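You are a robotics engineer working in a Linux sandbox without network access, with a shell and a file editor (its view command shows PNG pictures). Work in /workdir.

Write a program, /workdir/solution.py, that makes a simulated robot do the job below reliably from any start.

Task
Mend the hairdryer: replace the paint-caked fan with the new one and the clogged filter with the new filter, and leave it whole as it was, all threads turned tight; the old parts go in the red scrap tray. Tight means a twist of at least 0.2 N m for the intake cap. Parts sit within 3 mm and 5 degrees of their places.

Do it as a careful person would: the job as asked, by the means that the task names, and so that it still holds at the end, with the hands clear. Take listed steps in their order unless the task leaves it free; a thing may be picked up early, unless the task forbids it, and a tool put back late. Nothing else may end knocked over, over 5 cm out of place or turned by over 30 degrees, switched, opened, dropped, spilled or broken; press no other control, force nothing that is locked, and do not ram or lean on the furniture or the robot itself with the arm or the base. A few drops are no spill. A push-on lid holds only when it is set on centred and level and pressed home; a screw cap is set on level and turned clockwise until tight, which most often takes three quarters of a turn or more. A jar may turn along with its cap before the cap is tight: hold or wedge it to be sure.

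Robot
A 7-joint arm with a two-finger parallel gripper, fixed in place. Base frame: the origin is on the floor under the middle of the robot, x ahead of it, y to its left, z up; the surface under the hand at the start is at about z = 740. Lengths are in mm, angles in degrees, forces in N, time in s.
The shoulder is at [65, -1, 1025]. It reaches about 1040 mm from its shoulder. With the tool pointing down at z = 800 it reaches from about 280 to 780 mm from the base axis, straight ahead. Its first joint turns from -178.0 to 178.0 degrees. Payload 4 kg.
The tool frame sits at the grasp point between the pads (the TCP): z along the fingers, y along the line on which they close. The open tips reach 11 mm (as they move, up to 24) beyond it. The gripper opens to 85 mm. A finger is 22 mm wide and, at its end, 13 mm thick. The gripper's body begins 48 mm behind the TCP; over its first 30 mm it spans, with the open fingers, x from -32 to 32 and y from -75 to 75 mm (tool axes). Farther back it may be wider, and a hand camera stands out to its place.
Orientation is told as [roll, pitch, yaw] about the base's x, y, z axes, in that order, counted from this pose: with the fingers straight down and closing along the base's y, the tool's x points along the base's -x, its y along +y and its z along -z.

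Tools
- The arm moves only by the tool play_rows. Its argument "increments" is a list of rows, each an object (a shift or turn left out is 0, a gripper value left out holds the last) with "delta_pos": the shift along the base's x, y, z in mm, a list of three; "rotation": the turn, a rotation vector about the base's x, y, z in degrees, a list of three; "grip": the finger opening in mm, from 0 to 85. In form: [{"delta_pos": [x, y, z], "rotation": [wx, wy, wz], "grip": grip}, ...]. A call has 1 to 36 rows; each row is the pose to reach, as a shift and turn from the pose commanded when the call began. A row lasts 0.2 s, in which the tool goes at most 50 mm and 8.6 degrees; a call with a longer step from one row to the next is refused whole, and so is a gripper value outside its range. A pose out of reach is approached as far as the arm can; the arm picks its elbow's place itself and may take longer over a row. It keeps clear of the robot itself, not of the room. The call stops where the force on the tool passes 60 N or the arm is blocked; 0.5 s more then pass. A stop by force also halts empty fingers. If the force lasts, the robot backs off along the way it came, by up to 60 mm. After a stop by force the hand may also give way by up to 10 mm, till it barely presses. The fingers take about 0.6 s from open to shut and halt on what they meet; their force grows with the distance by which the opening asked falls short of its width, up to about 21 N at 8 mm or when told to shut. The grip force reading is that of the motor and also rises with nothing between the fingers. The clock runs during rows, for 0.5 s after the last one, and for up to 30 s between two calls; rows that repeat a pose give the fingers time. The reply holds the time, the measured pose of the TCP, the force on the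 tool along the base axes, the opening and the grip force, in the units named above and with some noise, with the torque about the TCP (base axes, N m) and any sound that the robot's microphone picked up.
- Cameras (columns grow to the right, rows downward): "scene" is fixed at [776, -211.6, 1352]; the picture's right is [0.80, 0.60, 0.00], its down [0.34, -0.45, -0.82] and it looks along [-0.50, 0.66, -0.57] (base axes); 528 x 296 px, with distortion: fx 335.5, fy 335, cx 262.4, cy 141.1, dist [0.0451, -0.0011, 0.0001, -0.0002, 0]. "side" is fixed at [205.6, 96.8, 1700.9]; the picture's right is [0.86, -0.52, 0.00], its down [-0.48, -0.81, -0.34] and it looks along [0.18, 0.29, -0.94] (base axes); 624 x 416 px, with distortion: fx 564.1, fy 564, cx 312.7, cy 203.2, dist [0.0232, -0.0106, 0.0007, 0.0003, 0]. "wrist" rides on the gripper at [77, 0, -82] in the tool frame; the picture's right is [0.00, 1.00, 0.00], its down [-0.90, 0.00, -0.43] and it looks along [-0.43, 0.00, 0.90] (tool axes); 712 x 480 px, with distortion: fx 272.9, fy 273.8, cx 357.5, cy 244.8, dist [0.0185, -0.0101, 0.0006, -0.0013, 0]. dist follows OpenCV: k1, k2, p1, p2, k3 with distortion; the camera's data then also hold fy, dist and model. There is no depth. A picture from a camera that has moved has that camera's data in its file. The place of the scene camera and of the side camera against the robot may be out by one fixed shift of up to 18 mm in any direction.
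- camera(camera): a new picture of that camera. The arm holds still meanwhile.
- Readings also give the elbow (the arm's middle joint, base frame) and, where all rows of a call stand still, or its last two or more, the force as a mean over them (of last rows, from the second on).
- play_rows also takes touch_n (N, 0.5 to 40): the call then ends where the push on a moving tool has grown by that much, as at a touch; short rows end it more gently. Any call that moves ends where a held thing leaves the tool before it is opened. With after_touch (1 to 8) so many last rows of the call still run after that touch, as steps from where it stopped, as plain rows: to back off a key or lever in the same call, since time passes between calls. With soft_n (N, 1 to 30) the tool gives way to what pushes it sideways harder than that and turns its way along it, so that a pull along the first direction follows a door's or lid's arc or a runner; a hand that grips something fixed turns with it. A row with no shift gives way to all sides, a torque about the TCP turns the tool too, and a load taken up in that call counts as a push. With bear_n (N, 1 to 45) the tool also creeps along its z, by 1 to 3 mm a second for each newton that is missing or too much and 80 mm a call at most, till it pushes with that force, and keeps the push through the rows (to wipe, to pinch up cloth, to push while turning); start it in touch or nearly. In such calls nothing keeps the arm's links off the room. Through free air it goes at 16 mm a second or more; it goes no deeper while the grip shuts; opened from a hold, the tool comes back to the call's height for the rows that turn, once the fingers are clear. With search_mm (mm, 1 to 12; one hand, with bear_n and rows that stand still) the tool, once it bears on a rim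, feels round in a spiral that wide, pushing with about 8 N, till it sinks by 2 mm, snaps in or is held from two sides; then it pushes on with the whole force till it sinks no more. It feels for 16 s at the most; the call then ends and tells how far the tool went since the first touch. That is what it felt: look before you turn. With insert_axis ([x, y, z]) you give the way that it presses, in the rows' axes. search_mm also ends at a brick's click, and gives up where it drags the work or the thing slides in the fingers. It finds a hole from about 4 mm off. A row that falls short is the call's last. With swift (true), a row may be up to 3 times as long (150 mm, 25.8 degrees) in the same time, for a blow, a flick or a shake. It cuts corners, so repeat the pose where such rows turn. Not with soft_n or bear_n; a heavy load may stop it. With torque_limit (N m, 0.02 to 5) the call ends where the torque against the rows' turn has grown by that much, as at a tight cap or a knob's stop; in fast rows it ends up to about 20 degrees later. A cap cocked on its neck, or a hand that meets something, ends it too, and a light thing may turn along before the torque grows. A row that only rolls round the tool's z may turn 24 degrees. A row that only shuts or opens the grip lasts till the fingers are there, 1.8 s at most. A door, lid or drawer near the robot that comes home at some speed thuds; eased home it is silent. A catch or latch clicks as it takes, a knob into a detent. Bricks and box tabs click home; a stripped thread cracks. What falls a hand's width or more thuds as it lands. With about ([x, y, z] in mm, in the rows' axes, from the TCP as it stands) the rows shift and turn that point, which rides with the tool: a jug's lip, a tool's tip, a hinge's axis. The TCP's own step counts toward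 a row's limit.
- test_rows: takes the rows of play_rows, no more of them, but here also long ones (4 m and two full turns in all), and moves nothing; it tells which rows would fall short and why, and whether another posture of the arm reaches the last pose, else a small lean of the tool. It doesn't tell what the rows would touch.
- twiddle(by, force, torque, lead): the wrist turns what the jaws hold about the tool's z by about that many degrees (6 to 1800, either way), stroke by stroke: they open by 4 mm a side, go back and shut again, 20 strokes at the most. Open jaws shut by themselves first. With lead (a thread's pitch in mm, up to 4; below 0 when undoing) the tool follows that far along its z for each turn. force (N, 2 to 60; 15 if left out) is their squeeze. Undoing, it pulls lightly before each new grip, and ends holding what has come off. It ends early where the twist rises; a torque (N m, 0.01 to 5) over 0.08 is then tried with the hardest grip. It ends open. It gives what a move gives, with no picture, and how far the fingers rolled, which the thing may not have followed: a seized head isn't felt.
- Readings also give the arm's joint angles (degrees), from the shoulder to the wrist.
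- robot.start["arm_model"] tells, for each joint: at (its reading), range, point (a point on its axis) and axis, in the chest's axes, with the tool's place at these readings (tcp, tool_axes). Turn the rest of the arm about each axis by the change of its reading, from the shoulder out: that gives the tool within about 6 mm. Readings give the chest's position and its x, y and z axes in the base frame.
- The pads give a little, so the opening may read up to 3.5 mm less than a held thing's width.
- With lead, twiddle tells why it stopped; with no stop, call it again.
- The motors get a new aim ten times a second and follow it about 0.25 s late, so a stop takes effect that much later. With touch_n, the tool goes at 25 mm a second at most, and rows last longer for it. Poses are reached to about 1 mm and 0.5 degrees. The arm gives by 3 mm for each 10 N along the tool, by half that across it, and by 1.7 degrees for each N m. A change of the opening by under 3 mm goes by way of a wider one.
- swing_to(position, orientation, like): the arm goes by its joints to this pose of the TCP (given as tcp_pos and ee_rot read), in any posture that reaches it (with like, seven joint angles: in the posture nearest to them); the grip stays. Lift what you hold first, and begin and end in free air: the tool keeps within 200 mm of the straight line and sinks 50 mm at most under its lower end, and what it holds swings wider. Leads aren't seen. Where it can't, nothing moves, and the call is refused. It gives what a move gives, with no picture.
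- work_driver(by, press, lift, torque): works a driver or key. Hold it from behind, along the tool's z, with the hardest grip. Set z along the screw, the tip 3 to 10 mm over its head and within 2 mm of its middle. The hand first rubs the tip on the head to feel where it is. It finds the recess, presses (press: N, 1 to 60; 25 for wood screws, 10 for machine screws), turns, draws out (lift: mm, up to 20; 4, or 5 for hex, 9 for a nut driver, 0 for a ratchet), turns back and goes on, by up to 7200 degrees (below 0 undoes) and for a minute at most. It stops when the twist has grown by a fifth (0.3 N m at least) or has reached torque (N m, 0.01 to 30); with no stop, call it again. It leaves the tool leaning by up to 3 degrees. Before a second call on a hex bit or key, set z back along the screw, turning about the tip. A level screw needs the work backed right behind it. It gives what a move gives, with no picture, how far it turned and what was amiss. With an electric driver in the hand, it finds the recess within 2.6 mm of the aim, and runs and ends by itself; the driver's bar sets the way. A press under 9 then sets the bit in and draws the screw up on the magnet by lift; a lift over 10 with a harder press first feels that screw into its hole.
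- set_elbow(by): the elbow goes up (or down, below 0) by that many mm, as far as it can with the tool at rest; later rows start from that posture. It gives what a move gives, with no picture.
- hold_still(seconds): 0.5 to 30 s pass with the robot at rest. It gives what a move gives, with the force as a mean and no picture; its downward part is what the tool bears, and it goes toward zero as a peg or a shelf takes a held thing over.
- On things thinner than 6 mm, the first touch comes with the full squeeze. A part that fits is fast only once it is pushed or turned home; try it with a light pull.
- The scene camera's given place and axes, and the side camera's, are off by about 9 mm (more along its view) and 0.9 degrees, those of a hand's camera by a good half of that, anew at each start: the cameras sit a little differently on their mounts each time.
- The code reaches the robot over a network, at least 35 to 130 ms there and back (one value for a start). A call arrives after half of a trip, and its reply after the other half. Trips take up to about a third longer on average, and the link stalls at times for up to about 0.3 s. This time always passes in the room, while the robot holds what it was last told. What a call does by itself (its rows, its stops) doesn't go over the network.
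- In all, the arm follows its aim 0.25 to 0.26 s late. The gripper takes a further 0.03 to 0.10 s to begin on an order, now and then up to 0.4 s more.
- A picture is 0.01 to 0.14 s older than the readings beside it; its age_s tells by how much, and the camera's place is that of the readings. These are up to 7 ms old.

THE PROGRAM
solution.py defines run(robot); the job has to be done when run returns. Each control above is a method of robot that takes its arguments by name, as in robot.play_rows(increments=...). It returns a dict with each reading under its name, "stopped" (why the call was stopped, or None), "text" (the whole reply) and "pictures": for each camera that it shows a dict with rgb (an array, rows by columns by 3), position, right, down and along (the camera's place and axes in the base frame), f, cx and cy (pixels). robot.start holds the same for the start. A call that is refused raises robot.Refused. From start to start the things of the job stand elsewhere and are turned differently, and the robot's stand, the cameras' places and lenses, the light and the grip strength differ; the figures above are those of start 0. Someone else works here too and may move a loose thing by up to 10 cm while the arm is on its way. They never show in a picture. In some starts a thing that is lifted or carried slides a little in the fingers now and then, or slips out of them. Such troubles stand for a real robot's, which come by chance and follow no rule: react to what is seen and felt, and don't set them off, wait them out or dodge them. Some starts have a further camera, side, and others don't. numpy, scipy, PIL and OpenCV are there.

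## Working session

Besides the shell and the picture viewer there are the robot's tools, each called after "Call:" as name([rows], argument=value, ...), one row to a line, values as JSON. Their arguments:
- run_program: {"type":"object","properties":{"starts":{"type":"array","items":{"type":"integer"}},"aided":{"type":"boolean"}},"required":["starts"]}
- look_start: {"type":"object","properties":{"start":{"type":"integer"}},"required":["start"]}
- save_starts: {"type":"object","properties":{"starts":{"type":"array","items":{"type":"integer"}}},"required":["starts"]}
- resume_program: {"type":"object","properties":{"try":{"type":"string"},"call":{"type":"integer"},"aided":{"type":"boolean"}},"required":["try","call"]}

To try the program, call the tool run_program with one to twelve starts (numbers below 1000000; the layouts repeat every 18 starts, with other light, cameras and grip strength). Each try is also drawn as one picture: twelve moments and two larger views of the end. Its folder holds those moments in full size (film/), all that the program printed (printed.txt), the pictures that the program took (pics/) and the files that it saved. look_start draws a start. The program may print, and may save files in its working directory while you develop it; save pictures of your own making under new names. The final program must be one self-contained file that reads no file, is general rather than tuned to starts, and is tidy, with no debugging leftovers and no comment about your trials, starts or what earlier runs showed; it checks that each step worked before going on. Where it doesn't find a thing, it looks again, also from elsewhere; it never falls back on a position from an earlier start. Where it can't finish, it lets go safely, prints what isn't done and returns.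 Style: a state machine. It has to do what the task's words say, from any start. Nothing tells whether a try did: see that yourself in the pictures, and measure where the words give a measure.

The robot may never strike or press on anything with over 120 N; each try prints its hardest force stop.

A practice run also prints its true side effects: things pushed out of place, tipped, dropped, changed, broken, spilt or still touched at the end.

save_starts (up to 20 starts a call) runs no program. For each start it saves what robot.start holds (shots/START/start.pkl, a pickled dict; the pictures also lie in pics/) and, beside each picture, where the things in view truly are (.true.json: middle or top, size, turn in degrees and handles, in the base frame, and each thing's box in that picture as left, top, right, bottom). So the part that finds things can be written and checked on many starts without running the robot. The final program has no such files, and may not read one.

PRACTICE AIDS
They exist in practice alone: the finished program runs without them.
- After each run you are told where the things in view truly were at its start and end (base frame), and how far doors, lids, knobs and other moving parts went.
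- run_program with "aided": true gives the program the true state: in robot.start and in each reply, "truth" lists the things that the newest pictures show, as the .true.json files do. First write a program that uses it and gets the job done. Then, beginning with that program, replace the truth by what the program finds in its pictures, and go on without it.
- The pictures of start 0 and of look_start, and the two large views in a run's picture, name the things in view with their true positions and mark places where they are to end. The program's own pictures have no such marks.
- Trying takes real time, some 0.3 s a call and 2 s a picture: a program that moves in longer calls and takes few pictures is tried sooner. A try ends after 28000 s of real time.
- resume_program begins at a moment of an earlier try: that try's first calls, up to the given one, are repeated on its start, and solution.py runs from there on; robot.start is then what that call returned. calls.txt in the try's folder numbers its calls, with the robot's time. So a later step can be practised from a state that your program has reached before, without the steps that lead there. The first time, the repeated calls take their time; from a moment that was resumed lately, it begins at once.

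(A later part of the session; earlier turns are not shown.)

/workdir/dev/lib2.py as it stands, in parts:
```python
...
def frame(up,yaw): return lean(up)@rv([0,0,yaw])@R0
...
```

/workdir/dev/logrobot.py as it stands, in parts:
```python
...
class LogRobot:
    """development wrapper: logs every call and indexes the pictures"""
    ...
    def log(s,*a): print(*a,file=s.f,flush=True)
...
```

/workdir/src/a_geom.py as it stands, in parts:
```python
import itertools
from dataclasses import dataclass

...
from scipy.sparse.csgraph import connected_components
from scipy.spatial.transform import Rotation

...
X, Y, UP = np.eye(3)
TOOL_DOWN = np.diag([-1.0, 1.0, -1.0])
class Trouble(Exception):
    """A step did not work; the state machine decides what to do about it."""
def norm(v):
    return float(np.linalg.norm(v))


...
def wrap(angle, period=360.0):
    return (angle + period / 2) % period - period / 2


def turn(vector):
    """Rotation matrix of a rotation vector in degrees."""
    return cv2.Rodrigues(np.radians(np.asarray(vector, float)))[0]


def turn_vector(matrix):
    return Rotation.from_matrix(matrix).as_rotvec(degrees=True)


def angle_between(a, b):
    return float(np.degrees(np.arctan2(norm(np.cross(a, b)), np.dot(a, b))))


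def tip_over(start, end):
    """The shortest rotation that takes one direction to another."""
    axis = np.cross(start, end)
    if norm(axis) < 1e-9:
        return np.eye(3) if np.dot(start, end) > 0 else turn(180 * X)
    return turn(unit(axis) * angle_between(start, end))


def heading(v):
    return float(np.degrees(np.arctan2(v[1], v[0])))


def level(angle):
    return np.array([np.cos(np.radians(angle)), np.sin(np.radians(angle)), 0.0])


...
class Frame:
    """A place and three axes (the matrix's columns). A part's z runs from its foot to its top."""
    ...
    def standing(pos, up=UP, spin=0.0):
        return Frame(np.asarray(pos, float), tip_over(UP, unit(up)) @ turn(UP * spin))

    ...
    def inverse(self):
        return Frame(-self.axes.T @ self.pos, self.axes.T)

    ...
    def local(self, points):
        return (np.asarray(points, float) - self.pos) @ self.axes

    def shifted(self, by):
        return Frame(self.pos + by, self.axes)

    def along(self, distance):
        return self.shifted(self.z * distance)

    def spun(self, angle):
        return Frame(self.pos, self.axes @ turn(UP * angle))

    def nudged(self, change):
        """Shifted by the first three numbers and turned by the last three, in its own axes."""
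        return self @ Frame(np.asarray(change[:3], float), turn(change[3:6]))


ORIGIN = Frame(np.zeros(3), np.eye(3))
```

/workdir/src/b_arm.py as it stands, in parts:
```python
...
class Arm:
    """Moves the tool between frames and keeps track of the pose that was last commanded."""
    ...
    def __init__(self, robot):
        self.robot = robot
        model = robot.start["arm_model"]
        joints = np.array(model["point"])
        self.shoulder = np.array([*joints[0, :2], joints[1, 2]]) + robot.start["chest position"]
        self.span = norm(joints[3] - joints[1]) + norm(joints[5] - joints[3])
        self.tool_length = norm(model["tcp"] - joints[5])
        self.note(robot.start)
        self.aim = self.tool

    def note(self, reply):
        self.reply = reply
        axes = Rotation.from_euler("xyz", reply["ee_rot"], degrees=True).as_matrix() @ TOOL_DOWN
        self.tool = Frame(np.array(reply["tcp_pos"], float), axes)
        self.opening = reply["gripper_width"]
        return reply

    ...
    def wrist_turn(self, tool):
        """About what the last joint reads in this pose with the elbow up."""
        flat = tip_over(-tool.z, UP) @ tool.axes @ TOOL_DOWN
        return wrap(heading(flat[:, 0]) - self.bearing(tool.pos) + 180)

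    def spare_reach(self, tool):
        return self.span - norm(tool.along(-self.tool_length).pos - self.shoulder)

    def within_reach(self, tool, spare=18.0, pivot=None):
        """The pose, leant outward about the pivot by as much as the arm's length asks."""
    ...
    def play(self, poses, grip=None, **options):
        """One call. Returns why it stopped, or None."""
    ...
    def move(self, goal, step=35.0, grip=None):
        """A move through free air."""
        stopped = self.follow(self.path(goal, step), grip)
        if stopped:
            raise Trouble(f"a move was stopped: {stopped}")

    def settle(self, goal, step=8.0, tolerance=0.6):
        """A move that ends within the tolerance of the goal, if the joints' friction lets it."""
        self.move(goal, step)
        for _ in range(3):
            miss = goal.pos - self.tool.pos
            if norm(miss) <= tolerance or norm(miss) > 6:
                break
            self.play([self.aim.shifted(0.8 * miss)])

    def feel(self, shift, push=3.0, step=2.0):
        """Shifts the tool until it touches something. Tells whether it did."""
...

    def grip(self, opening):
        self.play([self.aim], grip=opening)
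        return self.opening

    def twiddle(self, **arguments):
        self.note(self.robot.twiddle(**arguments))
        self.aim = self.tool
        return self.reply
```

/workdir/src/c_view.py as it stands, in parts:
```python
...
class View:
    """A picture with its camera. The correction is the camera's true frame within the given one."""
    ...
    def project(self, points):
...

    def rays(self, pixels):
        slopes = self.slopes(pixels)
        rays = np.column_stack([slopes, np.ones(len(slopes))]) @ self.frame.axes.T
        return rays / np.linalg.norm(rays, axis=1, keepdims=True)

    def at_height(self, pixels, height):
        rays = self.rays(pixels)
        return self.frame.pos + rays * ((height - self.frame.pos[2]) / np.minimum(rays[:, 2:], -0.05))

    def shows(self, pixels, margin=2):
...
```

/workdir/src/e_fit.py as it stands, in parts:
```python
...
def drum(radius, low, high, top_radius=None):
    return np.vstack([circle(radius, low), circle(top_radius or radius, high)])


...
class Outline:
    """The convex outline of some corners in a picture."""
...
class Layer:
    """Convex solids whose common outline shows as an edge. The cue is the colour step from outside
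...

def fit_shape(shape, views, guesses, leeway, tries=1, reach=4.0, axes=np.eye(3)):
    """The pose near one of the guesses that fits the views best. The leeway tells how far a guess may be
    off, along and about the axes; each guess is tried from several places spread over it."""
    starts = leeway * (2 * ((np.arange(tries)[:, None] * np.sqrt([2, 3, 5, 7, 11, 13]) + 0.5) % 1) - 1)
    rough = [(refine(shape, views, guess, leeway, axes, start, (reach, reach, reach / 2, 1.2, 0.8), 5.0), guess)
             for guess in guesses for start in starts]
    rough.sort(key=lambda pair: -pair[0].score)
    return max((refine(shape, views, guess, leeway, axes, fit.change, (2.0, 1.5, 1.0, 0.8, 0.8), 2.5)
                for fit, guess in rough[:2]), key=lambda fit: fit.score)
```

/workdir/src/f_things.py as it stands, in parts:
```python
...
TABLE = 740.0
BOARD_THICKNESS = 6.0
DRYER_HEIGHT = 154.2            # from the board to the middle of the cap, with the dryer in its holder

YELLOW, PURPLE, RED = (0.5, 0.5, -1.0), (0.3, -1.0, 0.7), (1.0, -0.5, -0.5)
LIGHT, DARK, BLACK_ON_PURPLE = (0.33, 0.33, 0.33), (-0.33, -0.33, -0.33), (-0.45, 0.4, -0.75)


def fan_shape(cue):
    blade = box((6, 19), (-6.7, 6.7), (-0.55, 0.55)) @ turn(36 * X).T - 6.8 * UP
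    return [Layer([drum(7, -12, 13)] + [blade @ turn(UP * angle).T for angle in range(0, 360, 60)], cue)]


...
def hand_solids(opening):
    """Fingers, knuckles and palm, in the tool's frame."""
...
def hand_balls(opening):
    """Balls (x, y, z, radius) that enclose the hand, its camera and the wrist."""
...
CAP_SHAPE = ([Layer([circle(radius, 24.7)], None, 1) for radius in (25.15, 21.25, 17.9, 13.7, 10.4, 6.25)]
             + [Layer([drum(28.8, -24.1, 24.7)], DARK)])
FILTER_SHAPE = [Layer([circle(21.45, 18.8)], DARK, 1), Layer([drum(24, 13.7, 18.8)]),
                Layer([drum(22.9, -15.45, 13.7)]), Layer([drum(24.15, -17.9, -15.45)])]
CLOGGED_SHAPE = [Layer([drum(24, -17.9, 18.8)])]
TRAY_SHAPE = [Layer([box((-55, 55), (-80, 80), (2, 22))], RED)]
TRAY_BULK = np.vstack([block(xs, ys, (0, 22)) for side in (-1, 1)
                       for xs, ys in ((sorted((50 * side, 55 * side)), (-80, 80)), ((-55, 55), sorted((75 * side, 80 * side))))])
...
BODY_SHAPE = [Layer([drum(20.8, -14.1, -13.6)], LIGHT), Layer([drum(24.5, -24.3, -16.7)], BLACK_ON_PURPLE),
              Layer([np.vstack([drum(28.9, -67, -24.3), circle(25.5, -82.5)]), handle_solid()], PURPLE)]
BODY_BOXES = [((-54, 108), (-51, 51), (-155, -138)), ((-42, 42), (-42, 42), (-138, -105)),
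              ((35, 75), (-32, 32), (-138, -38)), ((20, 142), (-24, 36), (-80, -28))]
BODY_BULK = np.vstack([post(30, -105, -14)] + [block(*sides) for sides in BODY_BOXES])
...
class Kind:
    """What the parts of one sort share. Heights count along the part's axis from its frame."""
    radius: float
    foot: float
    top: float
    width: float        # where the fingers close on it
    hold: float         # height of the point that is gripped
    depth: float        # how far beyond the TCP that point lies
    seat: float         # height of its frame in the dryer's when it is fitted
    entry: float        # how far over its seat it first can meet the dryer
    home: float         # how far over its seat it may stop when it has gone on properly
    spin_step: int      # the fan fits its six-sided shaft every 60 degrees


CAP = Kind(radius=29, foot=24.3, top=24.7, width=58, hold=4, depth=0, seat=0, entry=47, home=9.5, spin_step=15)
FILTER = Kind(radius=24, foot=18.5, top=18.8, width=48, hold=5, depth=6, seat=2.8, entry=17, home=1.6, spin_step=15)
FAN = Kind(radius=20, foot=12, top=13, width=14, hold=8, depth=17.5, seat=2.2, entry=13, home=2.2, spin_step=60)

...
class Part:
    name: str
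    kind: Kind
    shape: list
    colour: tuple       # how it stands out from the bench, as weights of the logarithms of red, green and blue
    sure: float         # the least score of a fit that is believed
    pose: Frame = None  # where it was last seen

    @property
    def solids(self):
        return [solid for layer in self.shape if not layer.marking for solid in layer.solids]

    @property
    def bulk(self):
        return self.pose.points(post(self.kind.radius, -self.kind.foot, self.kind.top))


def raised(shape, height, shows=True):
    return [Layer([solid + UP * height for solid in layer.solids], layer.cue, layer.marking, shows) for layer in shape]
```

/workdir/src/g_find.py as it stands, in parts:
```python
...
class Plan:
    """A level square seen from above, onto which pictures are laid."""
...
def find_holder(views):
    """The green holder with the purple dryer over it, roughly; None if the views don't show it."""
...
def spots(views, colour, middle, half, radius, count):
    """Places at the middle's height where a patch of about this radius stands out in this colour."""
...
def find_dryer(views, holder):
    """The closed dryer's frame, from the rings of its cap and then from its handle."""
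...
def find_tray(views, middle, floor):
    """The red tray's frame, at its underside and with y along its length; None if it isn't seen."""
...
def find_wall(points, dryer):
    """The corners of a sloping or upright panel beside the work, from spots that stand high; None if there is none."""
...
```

View /workdir/pics/z.png

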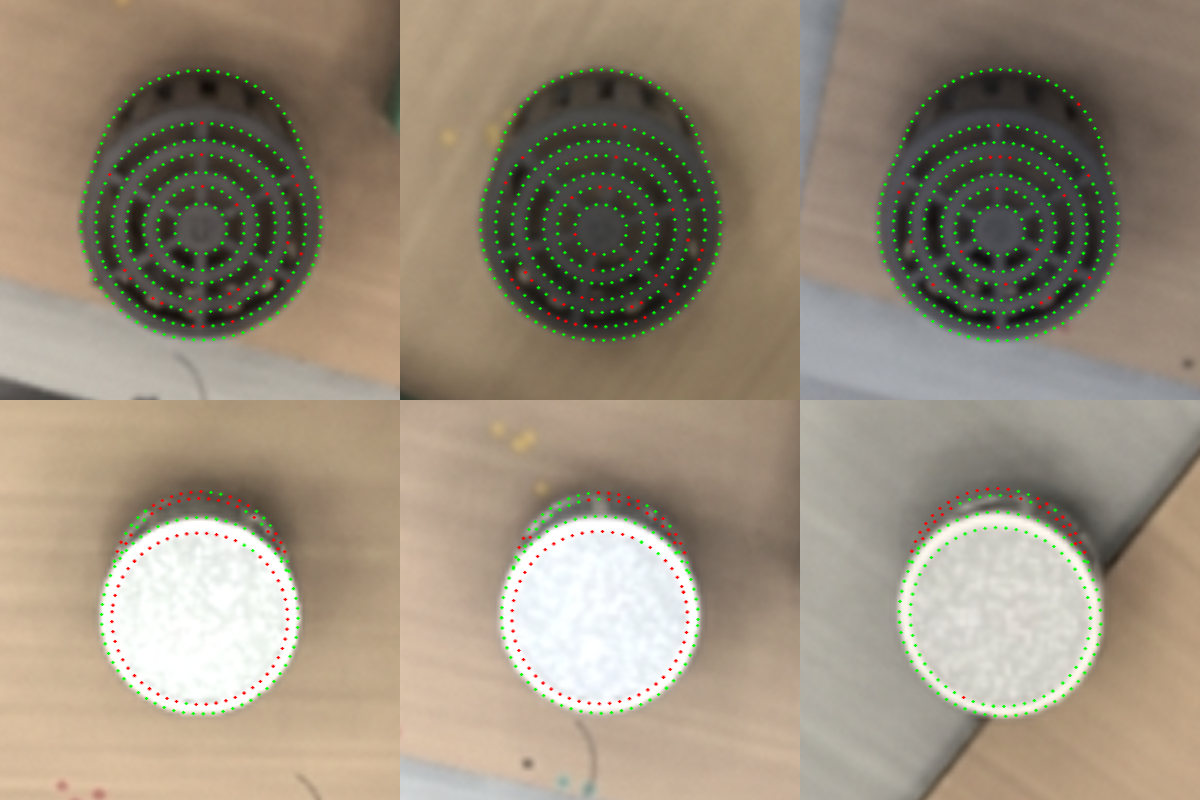

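```bash
cd /workdir && python - <<'E'
s=open('src/b_arm.py').read()
s=s.replace("""        self.note(robot.start)
""","""        self.bias = np.zeros(3)
        self.note(robot.start)
""").replace('Frame(np.array(reply["tcp_pos"], float), axes)','Frame(reply["tcp_pos"] + self.bias, axes)')
a=s.index("    def settle("); b=s.index("    def grip(")
s=s[:a]+'''    def feel(self, shift, push, step):
        """Shifts the tool until the force on it changes by the push. Tells whether it did."""
        count = int(max(1, np.ceil(norm(shift) / step)))
        stopped = self.follow([self.aim.shifted(shift * (i + 1) / count) for i in range(count)], touch_n=push)
        if stopped and "force on the tool changed" not in stopped:
            raise Trouble(f"a careful move was stopped: {stopped}")
        return bool(stopped)

    def line_up(self, goal, tolerance=0.4):
        """Works off what the joints' friction leaves of a small move through free air."""
        for _ in range(4):
            miss, twist = goal.pos - self.tool.pos, turn_vector(goal.axes @ self.tool.axes.T)
            if (norm(miss) <= tolerance and norm(twist) < 0.5) or norm(miss) > 8:
                break
            if self.play([Frame(self.aim.pos + 0.8 * miss, turn(0.7 * twist) @ self.aim.axes)]):
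                raise Trouble("a small correction was stopped")

    def creep(self, goal, way, lengths, push=3.0):
        """Goes along the way through the goal's place, stretch by stretch, and steers back onto that line
        after each. Tells whether it touched something."""
        for length in lengths:
            miss = goal.pos - self.tool.pos
            aside = miss - way * np.dot(miss, way)
            if self.feel(way * length + 0.7 * aside * (norm(aside) > 0.25), push, 2.0):
                return True
        return False

    def rest(self, seconds):
        self.note(self.robot.hold_still(seconds=seconds))

    def shift_frame(self, bias):
        """From here on, poses count in a frame that is shifted against the readings."""
        self.aim = self.aim.shifted(bias - self.bias)
        self.bias = bias
        self.note(self.reply)

'''+s[b:]
open('src/b_arm.py','w').write(s)
E
cat > src/h_bench.py <<'E'
# ---------------------------------------------------------------- the hand's camera

class HandCamera:
    def __init__(self, robot, arm):
        self.robot, self.arm = robot, arm
        self.mount = arm.tool.inverse() @ View(robot.start["pictures"]["wrist"]).given
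        self.correction = ORIGIN

    def look(self):
        view = View(self.robot.camera(camera="wrist")["pictures"]["wrist"])
        view.reading, view.opening = self.arm.tool.shifted(-self.arm.bias), self.arm.opening
        return self.place(view)

    def place(self, view):
        view.frame, view.tool = view.given @ self.correction, view.given @ self.mount.inverse()
        view.blind = []
        view.blind = view.behind(view.tool.points(solid) for solid in hand_solids(view.opening)).blind
        return view

    def calibrate(self, views):
        """Finds how the camera really sits, and ties the arm's readings to it. Returns spots in the room."""
        self.correction, points = calibrate(views)
        system = np.vstack([np.hstack([view.reading.axes, np.eye(3, 2)]) for view in views])
        found = np.linalg.lstsq(system, np.concatenate([v.given.pos - v.reading.pos for v in views]), rcond=None)[0]
        axes = Rotation.from_matrix([view.reading.axes.T @ view.given.axes for view in views]).mean().as_matrix()
        self.mount = Frame(found[:3], axes)
        self.arm.shift_frame(np.append(found[3:], 0))
        for view in views:
            self.place(view)
        return points


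# ---------------------------------------------------------------- what is known of the bench

class Bench:
    def __init__(self, views, points, holder):
        self.dryer = find_dryer(views, holder)
        self.floor = self.dryer.pos[2] - DRYER_HEIGHT
        self.wall = find_wall(points, self.dryer)
        self.shaft_spin = 0.0
        self.dryer_views = []
        self.cap = Part("intake cap", CAP, CAP_SHAPE, DARK, self.dryer)
        self.old_filter = Part("clogged filter", FILTER, CLOGGED_SHAPE, DARK)
        self.old_fan = Part("paint-caked fan", FAN, fan_shape(DARK), DARK)
        self.new_fan = Part("new fan", FAN, fan_shape(YELLOW), YELLOW)
        self.new_filter = Part("new filter", FILTER, FILTER_SHAPE, PALE)
        self.parts = [self.cap, self.new_filter, self.old_filter, self.new_fan, self.old_fan]
        for part in (self.old_filter, self.old_fan):
            part.pose = self.seat(part)

        views = [self.past_dryer(view) for view in views]
        self.tray = find_tray(views, self.dryer.pos, self.floor)
        self.board = Plan(np.array([*self.dryer.pos[:2], self.floor]), 400, 4)
        wood = cv2.medianBlur(np.uint8(self.board.lay(views, is_wood)[0] > 0.5), 5)
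        self.free_radius = cv2.distanceTransform(wood, cv2.DIST_L2, 5) * self.board.cell
        for part in (self.new_fan, self.new_filter):
            self.search(part, views[-3:]) or self.search(part, views[:-3])

    def seat(self, part):
        return self.dryer.along(part.kind.seat).spun(self.shaft_spin)

    def on_dryer(self, part):
        if part.pose is None:
            return False
        x, y, z = self.dryer.local(part.pose.pos)
        return np.hypot(x, y) < 25 and z > -20

    def in_tray(self, part):
        if part.pose is None or self.tray is None:
            return False
        x, y, z = np.abs(self.tray.local(part.pose.pos))
        return x < 42 and y < 67 and z < 34

    def past_dryer(self, view):
        """The view without what the dryer, its holder and the panel behind them cover."""
        solids = [self.dryer.points(box(*sides)) for sides in BODY_BOXES] + [self.dryer.points(drum(30, -105, 25))]
        if self.wall is not None:
            solids.append(self.wall[self.wall[:, 2] > TABLE + 45])
        return view.behind(solids)

    def obstacles(self, but):
        points = [self.dryer.points(BODY_BULK)]
        points += [part.bulk for part in self.parts if part is not but and part.pose is not None]
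        points += [] if self.wall is None else [self.wall]
        points += [] if self.tray is None else [self.tray.points(TRAY_BULK)]
        return cKDTree(np.vstack(points))

    def follow(self, part, views, leeway=(4, 4, 3, 8, 8)):
        """Fits a loose part near where it was. Tells whether it is still there."""
        views = [self.past_dryer(view) for view in views]
        fit = fit_shape(part.shape, views, [part.pose.unrolled(part.kind)], [*leeway, part.kind.spin_leeway], tries=6, reach=5)
        if fit.score >= SURE:
            part.pose = fit.frame
        return fit.score >= SURE

    def search(self, part, views):
        """Looks for a loose part all over the bench. Tells whether it was found."""
        views = [self.past_dryer(view) for view in views]
        middle = np.array([*self.dryer.pos[:2], self.floor + part.kind.foot])
        fits = [fit_shape(part.shape, views, [Frame.standing(spot)], [6, 6, 1.5, 10, 10, part.kind.spin_leeway], tries=6, reach=6)
                for spot in spots(views, part.colour, middle, 480, part.kind.radius, 6)]
        best = max(fits, key=lambda fit: fit.score, default=None)
        if best is None or best.score < SURE:
            return False
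        part.pose = best.frame
        return True

    def follow_tray(self, view):
        """Tells whether the view shows the tray, where it was or elsewhere."""
        views = [self.past_dryer(view)]
        fit = self.tray and fit_shape(TRAY_SHAPE, views, [self.tray], [5, 5, 0.3, 0.1, 0.1, 3], reach=6)
        found = fit.frame if fit and fit.score > 0.4 and fit.count > 60 else find_tray(views, self.dryer.pos, self.floor)
        self.tray = found or self.tray
        return found is not None

    def dryer_shape(self):
        """The dryer as it is now, with its outermost part."""
        for part in filter(self.on_dryer, self.parts):
            seated = norm(part.pose.pos - self.seat(part).pos) < 2.5
            if seated and part in (self.cap, self.new_filter):
                return raised(part.shape, part.kind.seat) + BODY_SHAPE
            pose = self.dryer.inverse() @ part.pose
            return [Layer([pose.points(solid * 1.1) for solid in part.solids], shows=False)] + BODY_SHAPE
        return BODY_SHAPE

    def follow_dryer(self, view):
        """Measures the dryer anew, in this view and the last ones since it was touched. Tells whether it is seen."""
        shape = self.dryer_shape()
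        fit = fit_shape(shape, [view], [self.dryer], [2, 2, 0.3, 0.3, 0.3, 1.5], tries=3, reach=3)
        if fit.score < 0.5:
            fit = fit_shape(shape, [view], [self.dryer], [8, 8, 1, 2, 2, 6], tries=12, reach=8)
        if fit.score < 0.5 or fit.count < 80:
            return False
        if norm(fit.frame.pos - self.dryer.pos) > 2:
            self.dryer_views = []
        self.dryer_views = self.dryer_views[-2:] + [view]
        found = fit_shape(shape, self.dryer_views, [fit.frame], [2, 2, 0.3, 0.3, 0.3, 1.5], reach=1.5).frame
        for part in list(filter(self.on_dryer, self.parts)):
            part.pose = found @ self.dryer.inverse() @ part.pose
        self.dryer = found
        return True

    def find_on_dryer(self, part, views, highest):
        """Fits a part on the dryer, at its seat or up to so far above it. Tells whether it is there."""
        guesses = [self.seat(part).along(height) for height in np.arange(0, highest + 1, 6)]
        leeway = [1.5, 1.5, 3, 1.5, 1.5, part.kind.spin_leeway]
        fit = fit_shape(part.shape, views, guesses, leeway, tries=8 if len(guesses) == 1 else 4, reach=3)
        if fit.score >= SURE:
            part.pose = fit.frame
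        return fit.score >= SURE

    def free_spots(self, part):
        """Places on the board where the part can stand, each with a cost."""
        places, free = self.board.points[::4, ::4].reshape(-1, 3), self.free_radius[::4, ::4].ravel()
        places, free = places[free > part.kind.radius] + UP * part.kind.foot, free[free > part.kind.radius]
        gaps = self.obstacles(part).query(places)[0] - part.kind.radius
        costs = (0.6 * np.maximum(50 - gaps, 0) + 0.5 * np.maximum(part.kind.radius + 18 - free, 0)
                 + 0.03 * np.linalg.norm(places[:, :2], axis=1) + 0.02 * np.linalg.norm(places - self.dryer.pos, axis=1))
        return [(places[i], costs[i]) for i in np.argsort(costs) if gaps[i] > 8][:12]

    def tray_spots(self, part):
        places = self.tray.points([(x, y, 4 + part.kind.foot) for x in (-10, 0, 10) for y in range(-40, 41, 10)])
        gaps = self.obstacles(part).query(places - UP * 6)[0] - part.kind.radius
        corner = np.abs(self.tray.local(places)[:, 1])
        return [(place, 0.5 * max(14 - gap, 0) + 0.15 * abs(30 - off)) for place, gap, off in zip(places, gaps, corner) if gap > 4]


# ---------------------------------------------------------------- choosing the hand's poses

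@dataclass(frozen=True)
class Option:
    tool: Frame
    opening: float
    cost: float


def best_option(arm, bench, part, options):
    """The option that the arm can reach with the most room round the hand, on the way down too."""
    obstacles, now, rated = bench.obstacles(part), arm.wrist_turn(arm.aim), []
    for option in options:
        if option.tool.z[2] > -0.62:
            continue
        spare, wrist = arm.spare_reach(option.tool.shifted(UP * 45)), arm.wrist_turn(option.tool)
        if spare < 6 or abs(wrist) > arm.WRIST_TURN:
            continue
        balls = hand_balls(option.opening)
        centres = option.tool.points(balls[:, :3])
        way_down = centres + UP * np.arange(0, 121, 30)[:, None, None]
        gap = np.min(obstacles.query(way_down, distance_upper_bound=70)[0] - balls[:, 3])
        over_floor = np.min(centres[:, 2] - balls[:, 3]) - bench.floor
        if gap > 0 and over_floor > -3:
            rated.append((option.cost + 0.08 * max(20 - gap, 0) ** 2 + max(5 - over_floor, 0) + 0.5 * max(20 - spare, 0)
                          + 0.02 * abs(wrist - now) + 0.1 * max(abs(wrist) - 130, 0), option))
    return min(rated, key=lambda pair: pair[0])[1] if rated else None


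def grasps(part, leans):
    """Ways to close the fingers across the part, with the tool leaning about the line on which they close."""
    kind = part.kind
    for spin, lean, (margin, cost) in itertools.product(range(0, 360, 15), leans, ((22, 0), (12, 5))):
        depth = kind.depth + 11 * np.sin(np.radians(abs(lean)))
        tool = Frame(part.pose.along(kind.hold).pos, part.pose.spun(spin).axes @ turn(Y * lean) @ TOOL_DOWN).along(-depth)
        looks_along_axis = angle_between(tool.points(CAMERA_PLACE) - part.pose.pos, part.pose.z) < 24
        yield Option(tool, kind.width + margin, cost + 0.5 * abs(lean) + 8 * looks_along_axis)


def placings(part, held, places):
    """Ways to stand the held part upright at one of the places."""
    for (place, cost), spin in itertools.product(places, range(0, 360, 20)):
        yield Option(Frame.standing(place, UP, spin) @ held.inverse(), part.kind.width + RELEASE, cost)


E
cat > src/i_job.py <<'E'
# ---------------------------------------------------------------- the state machine

State = enum.Enum("State", "FIND_BENCH SURVEY NEXT_STEP SEARCH LOCATE GRASP UNSCREW LIFT SET_DOWN FIT_IN "
                           "TIGHTEN VERIFY FINAL_CHECK RECOVER GIVE_UP DONE")
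Place = enum.Enum("Place", "BOARD TRAY DRYER")

# Hand poses round the holder: to the right, away from the robot, height over the table, wrist turn, lean to the right.
SURVEY_POSES = [(35, -50, 320, 140, 0), (35, -50, 260, 100, 25), (35, -50, 260, 20, -25),
                (-145, -40, 260, 0, 25), (-145, -40, 260, 80, -25), (-145, -40, 260, 140, 0)]
SEARCH_POSES = [(-130, -30, 300, 90, 0), (-130, -30, 300, -70, 0), (150, -30, 300, -70, 0), (150, -30, 300, 90, 0),
                (0, -110, 300, 0, 0), (0, 40, 300, 150, 0), (-320, -30, 340, 90, 0), (330, -30, 340, -70, 0)]

MOST_TROUBLES = 6       # for each step
MOST_STATES = 60        # for each step


class Repair:
    def __init__(self, robot):
        self.robot = robot
        self.arm = Arm(robot)
        self.camera = HandCamera(robot, self.arm)
        self.holder = self.bench = self.held = self.first_view = None
        self.survey_views = []
        self.steps = None
        self.troubles = self.states = 0

    def run(self):
        state = State.FIND_BENCH
        while state is not State.DONE:
            self.states += 1
            try:
                state = getattr(self, state.name.lower())()
            except (Trouble, self.robot.Refused, np.linalg.LinAlgError) as trouble:
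                print(f"Trouble in {state.name}: {trouble}")
                self.troubles += 1
                state = State.RECOVER
            if state is not State.DONE and (self.troubles > MOST_TROUBLES or self.states > MOST_STATES):
                state = State.GIVE_UP

    # -- helpers

    @property
    def part(self):
        return self.steps[0][0]

    @property
    def place(self):
        return self.steps[0][1]

    def above(self, tool):
        height = self.bench.dryer.pos[2] + 68 if self.bench else TABLE + 260
        return self.arm.within_reach(Frame(np.array([*tool.pos[:2], max(height, tool.pos[2])]), tool.axes))

    def rise(self):
        top = self.above(self.arm.aim)
        if top.pos[2] - self.arm.aim.pos[2] > 10:
            self.arm.move(top, step=25)

    def travel(self, tool, grip=None):
        self.rise()
        self.arm.move(self.above(tool), grip=grip)

    def look_from(self, right, away, height, wrist, lean):
        bearing = self.arm.bearing(self.holder)
        pos = self.holder + right * level(bearing - 90) + away * level(bearing)
        pos[2] = TABLE + height
        up = turn(level(bearing) * lean) @ UP
        self.travel(Frame(pos, Frame.standing(pos, up, self.arm.bearing(pos) - 180 + wrist).axes @ TOOL_DOWN))
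        return self.camera.look()

    def holding(self):
        return abs(self.arm.opening - self.part.kind.width) < 4.5

    def look_with_part(self):
        """Measures the part in the fingers. Returns the view of what lies past it, and whether the measure is good."""
        part, view = self.part, self.camera.look()
        for leeway, tries in (([2, 1, 3, 0.7, 1], 6), ([5, 1.5, 9, 3, 12], 20)):
            fit = fit_shape(part.shape, [view], [view.tool @ self.held], [*leeway, min(part.kind.spin_leeway, 4)],
                            tries, axes=view.tool.axes)
            if fit.score >= SURE_IN_HAND:
                self.held = view.tool.inverse() @ fit.frame
                break
        past = view.behind((view.tool @ self.held).points(solid * 1.1) for solid in part.solids)
        return past, fit.score >= SURE_IN_HAND

    def let_go(self):
        if self.held is not None:
            self.part.pose, self.held = self.arm.tool @ self.held, None
        self.arm.grip(max(self.part.kind.width + RELEASE, self.arm.opening))
        way = self.bench.dryer.z if self.bench.on_dryer(self.part) else UP
        self.arm.move(self.arm.aim.shifted(way * 45), step=12)

    def plan_grasp(self):
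        leans = (0,) if self.bench.on_dryer(self.part) else (0, 8, -8, 15, -15, 22, -22, 30, -30)
        option = best_option(self.arm, self.bench, self.part, grasps(self.part, leans))
        if option is None:
            raise Trouble(f"the hand finds no way to the {self.part.name}")
        return option

    def height_over_seat(self, pose):
        return self.bench.seat(self.part).local(pose.pos)[2]

    # -- states

    def find_bench(self):
        self.holder = find_holder([View(picture) for picture in self.robot.start["pictures"].values()])
        first = self.arm.bearing(self.arm.aim.pos)
        for swing in (0, 45, 90, 45, 0, -45, -90, -135):
            if self.holder is not None and not self.troubles:
                break
            bearing = np.clip(first + swing, -150, 150)
            pos = np.array([*(self.arm.shoulder + 450 * level(bearing))[:2], TABLE + 370])
            self.travel(Frame(pos, turn(UP * (bearing - 60)) @ TOOL_DOWN))
            found = find_holder([self.camera.look(), View(self.robot.camera(camera="scene")["pictures"]["scene"])])
            if found is not None:
                self.holder = found
                break
        if self.holder is None:
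            raise Trouble("the dryer in its holder was not found")
        return State.SURVEY

    def survey(self):
        aside = 20 * self.troubles * (-1) ** self.troubles
        views = [self.look_from(right + aside, *rest) for right, *rest in SURVEY_POSES]
        bench = Bench(views, self.camera.calibrate(views), self.holder)
        if bench.tray is None:
            raise Trouble("the scrap tray was not found")
        self.bench = bench
        self.steps = [(bench.cap, Place.BOARD), (bench.old_filter, Place.TRAY), (bench.old_fan, Place.TRAY),
                      (bench.new_fan, Place.DRYER), (bench.new_filter, Place.DRYER), (bench.cap, Place.DRYER)]
        self.troubles = self.states = 0
        return State.LOCATE

    def next_step(self):
        self.steps.pop(0)
        self.troubles = self.states = 0
        return State.LOCATE if self.steps else State.FINAL_CHECK

    def search(self):
        """Looks over the bench from several places for a part that isn't where it was."""
        for pose in SEARCH_POSES:
            if self.bench.search(self.part, [self.look_from(*pose)]):
                return State.LOCATE
        raise Trouble(f"the {self.part.name} was not found")

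    def locate(self):
        """Goes over the part and sees whether it is there."""
        part, bench = self.part, self.bench
        if part.pose is None:
            return State.SEARCH
        expected, option = part.pose, self.plan_grasp()
        self.travel(option.tool, option.opening)
        view = self.first_view = self.camera.look()
        if bench.on_dryer(part):
            if not bench.follow_dryer(view):
                raise Trouble("the dryer is not seen in its holder")
            found = bench.find_on_dryer(part, [view], self.height_over_seat(part.pose))
            if found and part is bench.old_fan:
                bench.shaft_spin = wrap(heading((bench.dryer.inverse() @ part.pose).axes[:, 0]), 60)
        else:
            found = bench.follow(part, [view]) or bench.search(part, [view])
        if not found:
            part.pose = None
            return State.SEARCH
        return State.GRASP if norm(part.pose.pos - expected.pos) < 12 else State.LOCATE

    def grasp(self):
        part, bench, arm = self.part, self.bench, self.arm
        on_dryer = bench.on_dryer(part)
        if on_dryer:
            part.pose = Frame(bench.dryer.along(bench.dryer.local(part.pose.pos)[2]).pos,
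                              tip_over(part.pose.z, bench.dryer.z) @ part.pose.axes)
        else:
            option = self.plan_grasp()
            self.travel(option.tool, option.opening)
            arm.move(option.tool.shifted(UP * 48))
            before, view = part.pose, self.camera.look()
            if not bench.follow(part, [view]) or norm(part.pose.pos - before.pos) > 8:
                bench.search(part, [view])
                return State.LOCATE
            bench.follow(part, [self.first_view, view])
        option, way = self.plan_grasp(), bench.dryer.z if on_dryer else UP
        if angle_between(option.tool.axes[:, 1], arm.aim.axes[:, 1]) > 25:
            self.travel(option.tool)
        arm.move(option.tool.shifted(way * 38), grip=option.opening)
        if arm.feel(-way * 38, push=5, step=5):
            raise Trouble(f"the fingers met something on the way to the {part.name}")
        arm.line_up(option.tool, 0.6)
        if not on_dryer:
            before = part.pose
            if not bench.follow(part, [self.camera.look()], (3, 3, 1.5, 1.5, 1.5)) or norm(part.pose.pos - before.pos) > 3:
                return State.LOCATE
        arm.grip(0)
        if not self.holding():
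            raise Trouble(f"the fingers did not close on the {part.name}")
        held = arm.tool.inverse() @ part.pose
        self.held = Frame(held.pos * [1, 0, 1], held.axes)
        if on_dryer:
            bench.dryer_views = []
        return State.UNSCREW if on_dryer and part is bench.cap else State.LIFT

    def unscrew(self):
        held, self.held = self.held, None
        for _ in range(3):
            if "come off" in (self.arm.twiddle(by=-1000, lead=-THREAD_PITCH, force=20)["stopped"] or "") and self.holding():
                self.held = held
                return State.LIFT
        raise Trouble("the cap did not come off its thread")

    def lift(self):
        part, arm = self.part, self.arm
        if self.bench.on_dryer(part):
            clear = part.kind.entry + 5 - self.height_over_seat(arm.tool @ self.held)
            if arm.feel(self.bench.dryer.z * max(clear, 5), push=4, step=4):
                self.let_go()
                raise Trouble(f"the {part.name} does not lift off freely")
        else:
            arm.move(arm.aim.shifted(UP * 30), step=10)
        part.pose = None
        return State.FIT_IN if self.place is Place.DRYER else State.SET_DOWN

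    def set_down(self):
        """Stands the held part in the tray if it is scrap, or else on a free spot of the board."""
        part, bench, arm = self.part, self.bench, self.arm
        spots_for = bench.tray_spots if self.place is Place.TRAY else bench.free_spots
        for _ in range(5):
            option = best_option(arm, bench, part, placings(part, self.held, spots_for(part)))
            if option is None:
                raise Trouble(f"there is no room to set the {part.name} down")
            if self.first_view is None and norm((option.tool.pos - arm.aim.pos)[:2]) < 25:
                break
            self.travel(option.tool)
            view, _ = self.look_with_part()
            self.first_view = None
            if self.place is Place.TRAY and not bench.follow_tray(view):
                raise Trouble("the tray is not in sight")
            for other in bench.parts:
                if self.place is not Place.TRAY and other.pose is not None and norm((other.pose.pos - arm.aim.pos)[:2]) < 200 \
                        and not bench.on_dryer(other):
                    bench.follow(other, [view]) or bench.search(other, [view])
        self.travel(option.tool)
        arm.move(option.tool.shifted(UP * 40), step=25)
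        if arm.feel(-UP * 28, push=4, step=5) or not arm.feel(-UP * 24, push=2.5, step=2):
            raise Trouble(f"the {part.name} did not meet the surface where it should")
        self.let_go()
        return State.VERIFY

    def fit_in(self):
        """Lowers the held part onto the dryer, and tries a little to the side where it catches."""
        part, kind, bench, arm = self.part, self.part.kind, self.bench, self.arm
        seats = [bench.seat(part).spun(spin) for spin in range(0, 360, kind.spin_step)]
        option = best_option(arm, bench, part, [Option(seat @ self.held.inverse(), kind.width + RELEASE, 0) for seat in seats])
        if option is None:
            return State.SET_DOWN
        spin = heading((bench.seat(part).inverse() @ option.tool @ self.held).axes[:, 0])
        self.travel(option.tool.shifted(bench.dryer.z * 60))
        for attempt, (x, y, twist) in enumerate(SEATING_TRIES):
            for height in (kind.entry + 12,) * (attempt > 0) + (kind.entry + 4,) * 2:
                view, measured = self.look_with_part()
                if not measured:
                    return State.SET_DOWN
                bench.follow_dryer(view)
                seat = bench.seat(part).nudged([x, y, 0, 0, 0, spin + twist * (kind is FAN)])
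                goal = seat @ self.held.inverse()
                hover = goal.shifted(seat.z * height)
                if norm(hover.pos - arm.tool.pos) > 3:
                    arm.move(hover, step=8)
                arm.line_up(hover)
            stretches = [3, 4] + [10] * int(kind.entry / 10)
            arm.creep(goal, -seat.z, stretches + [kind.entry + 9 - sum(stretches)])
            bench.dryer_views = []
            if self.look_with_part()[1] and self.height_over_seat(arm.tool @ self.held) < kind.home:
                if part is bench.cap:
                    return State.TIGHTEN
                self.let_go()
                return State.VERIFY
            arm.move(arm.aim.shifted(seat.z * (kind.entry + 6 - self.height_over_seat(arm.tool @ self.held))), step=4)
        return State.SET_DOWN

    def tighten(self):
        self.part.pose, self.held = self.arm.tool @ self.held, None
        for _ in range(3):
            stopped = self.arm.twiddle(by=900, lead=THREAD_PITCH, torque=CAP_TORQUE, force=20)["stopped"] or ""
            if "torque asked" in stopped:
                self.let_go()
                return State.VERIFY
        raise Trouble("the cap did not get tight")

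    def verify(self):
        """Sees whether the part that was let go is where the step wants it."""
        part, bench = self.part, self.bench
        views = [self.camera.look()]
        if bench.on_dryer(part):
            self.rise()
            if not bench.find_on_dryer(part, views, 6):
                raise Trouble(f"the {part.name} is not seen on its seat")
            bench.follow_dryer(views[0])
            if self.height_over_seat(part.pose) > 1.8 or angle_between(part.pose.z, bench.dryer.z) > 3.5:
                raise Trouble(f"the {part.name} does not sit home")
            return State.NEXT_STEP
        if not bench.follow(part, views):
            raise Trouble(f"the {part.name} is not where it was let go")
        if self.place is Place.TRAY and not bench.in_tray(part):
            raise Trouble(f"the {part.name} is not in the tray")
        return State.LOCATE if self.place is Place.DRYER else State.NEXT_STEP

    def final_check(self):
        bench = self.bench
        self.rise()
        print("The dryer has its new fan and filter, its cap is tight, and the old parts lie in the tray.")
        return State.DONE

    def recover(self):
        """Gets the hand clear and takes the step up again from what is still known."""
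        arm = self.arm
        arm.rest(1.0)
        arm.aim = arm.tool
        if self.bench is None:
            return State.FIND_BENCH
        if self.held is not None and self.holding():
            self.rise()
            return State.FIT_IN if self.place is Place.DRYER else State.SET_DOWN
        if self.held is not None:
            self.part.pose = self.held = None
        arm.grip(max(self.part.kind.width + RELEASE, arm.opening))
        self.rise()
        return State.LOCATE

    def give_up(self):
        print("Not done: " + ", ".join(f"{part.name} to the {place.name.lower()}" for part, place in self.steps or []))
        return State.DONE


def run(robot):
    Repair(robot).run()
E
python - <<'E'
s=open('/workdir/src/a_geom.py').read()
s=s.replace("import itertools\n","import copy\nimport enum\nimport itertools\n").replace("from scipy.spatial.transform","from scipy.spatial import cKDTree\nfrom scipy.spatial.transform")
open('/workdir/src/a_geom.py','w').write(s)
s=open('/workdir/src/c_view.py').read()
s=s.replace('''    def at_height(self, pixels, height):
        rays = self.rays(pixels)
        return self.frame.pos + rays * ((height - self.frame.pos[2]) / np.minimum(rays[:, 2:], -0.05))
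''','''    def behind(self, solids):
        """The same view, blind where these solids stand in it."""
        view = copy.copy(self)
        ahead = [solid[self.frame.local(solid)[:, 2] > 2] for solid in solids]
        view.blind = self.blind + [Outline(self.project(solid)) for solid in ahead if len(solid) > 3]
        return view
''')
a=s.index("    def rays("); b=s.index("    def behind(")
s=s[:a]+s[b:]
open('/workdir/src/c_view.py','w').write(s)
s=open('/workdir/src/f_things.py').read()
s=s.replace("    sure: float         # the least score of a fit that is believed\n","")
s=s.replace('''    spin_step: int      # the fan fits its six-sided shaft every 60 degrees
''','''    spin_step: int      # the fan fits its six-sided shaft every 60 degrees

    @property
    def spin_leeway(self):
        return 30 if self is FAN else 0.01
''')
s=s.replace("LIGHT, DARK, BLACK_ON_PURPLE = (0.33, 0.33, 0.33), (-0.33, -0.33, -0.33), (-0.45, 0.4, -0.75)\n","""LIGHT, DARK, BLACK_ON_PURPLE = (0.33, 0.33, 0.33), (-0.33, -0.33, -0.33), (-0.45, 0.4, -0.75)
PALE = (-0.6, 0.0, 1.3)
""")
s=s.replace("with the dryer in its holder\n","""with the dryer in its holder
THREAD_PITCH = 3.0
CAP_TORQUE = 0.35
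RELEASE = 10.0                  # how much wider than a part the fingers open to let it go
CAMERA_PLACE = (77, 0, -82)     # in the tool's frame
SURE, SURE_IN_HAND = 0.42, 0.56  # the least scores of fits that are believed

# Shifts and turns against the measured seat, tried in this order while a part catches.
SEATING_TRIES = [(0, 0, 0), (0, 0, 0), (1.2, 0, 0), (-1.2, 0, 0), (0, 1.2, 15), (0, -1.2, -15), (0, 0, 30)]
""").replace("width=14, hold=8,","width=14, hold=7.5,")
open('/workdir/src/f_things.py','w').write(s)
s=open('/workdir/src/h_bench.py').read()
s=s.replace("part.pose.unrolled(part.kind)","part.pose")
open('/workdir/src/h_bench.py','w').write(s)
E
cat > dev/debug.py <<'E'


# ---- development instrumentation
import time as _t
def run(robot):
    robot=LogRobot(robot); log=robot.log
    np.set_printoptions(precision=1,suppress=True,linewidth=200)
    R=Repair(robot); g=globals(); fs=g['fit_shape']
    def names(shape):
        b=R.bench
        if shape is TRAY_SHAPE: return 'tray'
        for p in (b.parts if b else []):
            if shape is p.shape: return p.name
        return 'dryer' if len(shape)>2 and shape[-1] is BODY_SHAPE[-1] else '?'
    def fit_logged(shape,views,*a,**k):
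        f=fs(shape,views,*a,**k); n=names(shape); t=robot.truth.get(n)
        if f.score>.25 or 'search' not in _stack():
            log('    fit',_stack(),n,'v%d'%len(views),'%.2f'%f.score,f.count,f.frame.pos,'tilt %.1f'%angle_between(f.frame.z,UP),'ch',f.change,('TRUE %s %s'%(t['centre'],t['tilt']) if t and 'centre' in t else ''))
        return f
    def _stack():
        import sys; f=sys._getframe(2)
        while f.f_code.co_name.startswith('<'): f=f.f_back
        return f.f_code.co_name
    g['fit_shape']=fit_logged
    for st in State:
        if st is State.DONE: continue
        def wrapit(fn,name):
            def w():
                robot.tag=name+(' '+R.part.name if R.steps else ''); log('==',robot.tag,'call',robot.n,'cpu %.0f'%_t.process_time())
                try: return fn()
                except Exception as e: log('!! ',repr(e)[:300]); raise
            return w
        setattr(R,st.name.lower(),wrapit(getattr(R,st.name.lower()),st.name))
    hs=R.height_over_seat
    def h2(p):
        h=hs(p); log('    height',round(h,1),'off',R.bench.seat(R.part).local(p.pos)[:2]); return h
    R.height_over_seat=h2
    try: R.run()
    finally:
        c=R.camera; _pk.dump(dict(corr=(c.correction.pos,c.correction.axes),mount=(c.mount.pos,c.mount.axes),bias=R.arm.bias),open('cal.pkl','wb'))
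        print('calls',robot.n,'pics',len(robot.index),'t',R.arm.reply['clock'])
E
cat > mk.sh <<'E'
cd /workdir
if [ "$1" = final ]; then cat src/[a-i]_*.py > solution.py; else cat src/[a-i]_*.py dev/logrobot.py dev/debug.py > solution.py; fi
python -m pyflakes solution.py 2>/dev/null; python -c "import ast;ast.parse(open('/workdir/solution.py').read())"
E
sh mk.sh; wc -l solution.py
```

```text
1370 solution.py
```

Call:
run_program(starts=[0], aided=true)

```text
start 0: the program ran to its end; ended at 381 s after 189 calls; force stops 0; side effects: none; picture: runs/013_start0/film.png
truly, at the start (base frame, mm): new fan middle [325.0, 561.0, 759.0], turned -1.0 degrees; new filter middle [195.0, 518.0, 762.0], turned -135.0 degrees; intake cap middle [379.0, 346.0, 901.0], turned -45.0 degrees; clogged filter middle [379.0, 346.0, 903.0], turned -45.0 degrees; red scrap tray top [536.0, 189.0, 750.0], turned -45.0 degrees; travel hairdryer middle [415.0, 310.0, 833.0], turned -45.0 degrees; iron holder middle [398.0, 327.0, 803.0], turned -45.0 degrees; repair board middle [402.0, 324.0, 743.0], turned -45.0 degrees
truly, at the end (base frame, mm): new fan middle [380.0, 346.0, 904.0], turned -44.0 degrees; new filter middle [380.0, 346.0, 903.0], turned -164.0 degrees; intake cap middle [380.0, 346.0, 901.0], turned -142.0 degrees; paint-caked fan middle [516.0, 154.0, 763.0], turned 40.0 degrees; clogged filter middle [543.0, 196.0, 768.0], turned -40.0 degrees; red scrap tray top [536.0, 189.0, 750.0], turned -45.0 degrees; travel hairdryer middle [416.0, 310.0, 833.0], turned -44.0 degrees; iron holder middle [398.0, 327.0, 803.0], turned -45.0 degrees; repair board middle [402.0, 324.0, 743.0], turned -45.0 degrees; scrap tray middle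 [536.0, 189.0, 757.0], turned -45.0 degrees; hairdryer leaflet middle [566.0, 572.0, 873.0], turned -38.0 degrees
Trouble in VERIFY: the paint-caked fan is not where it was let go
The dryer has its new fan and filter, its cap is tight, and the old parts lie in the tray.
calls 189 pics 43 t 380.6
```

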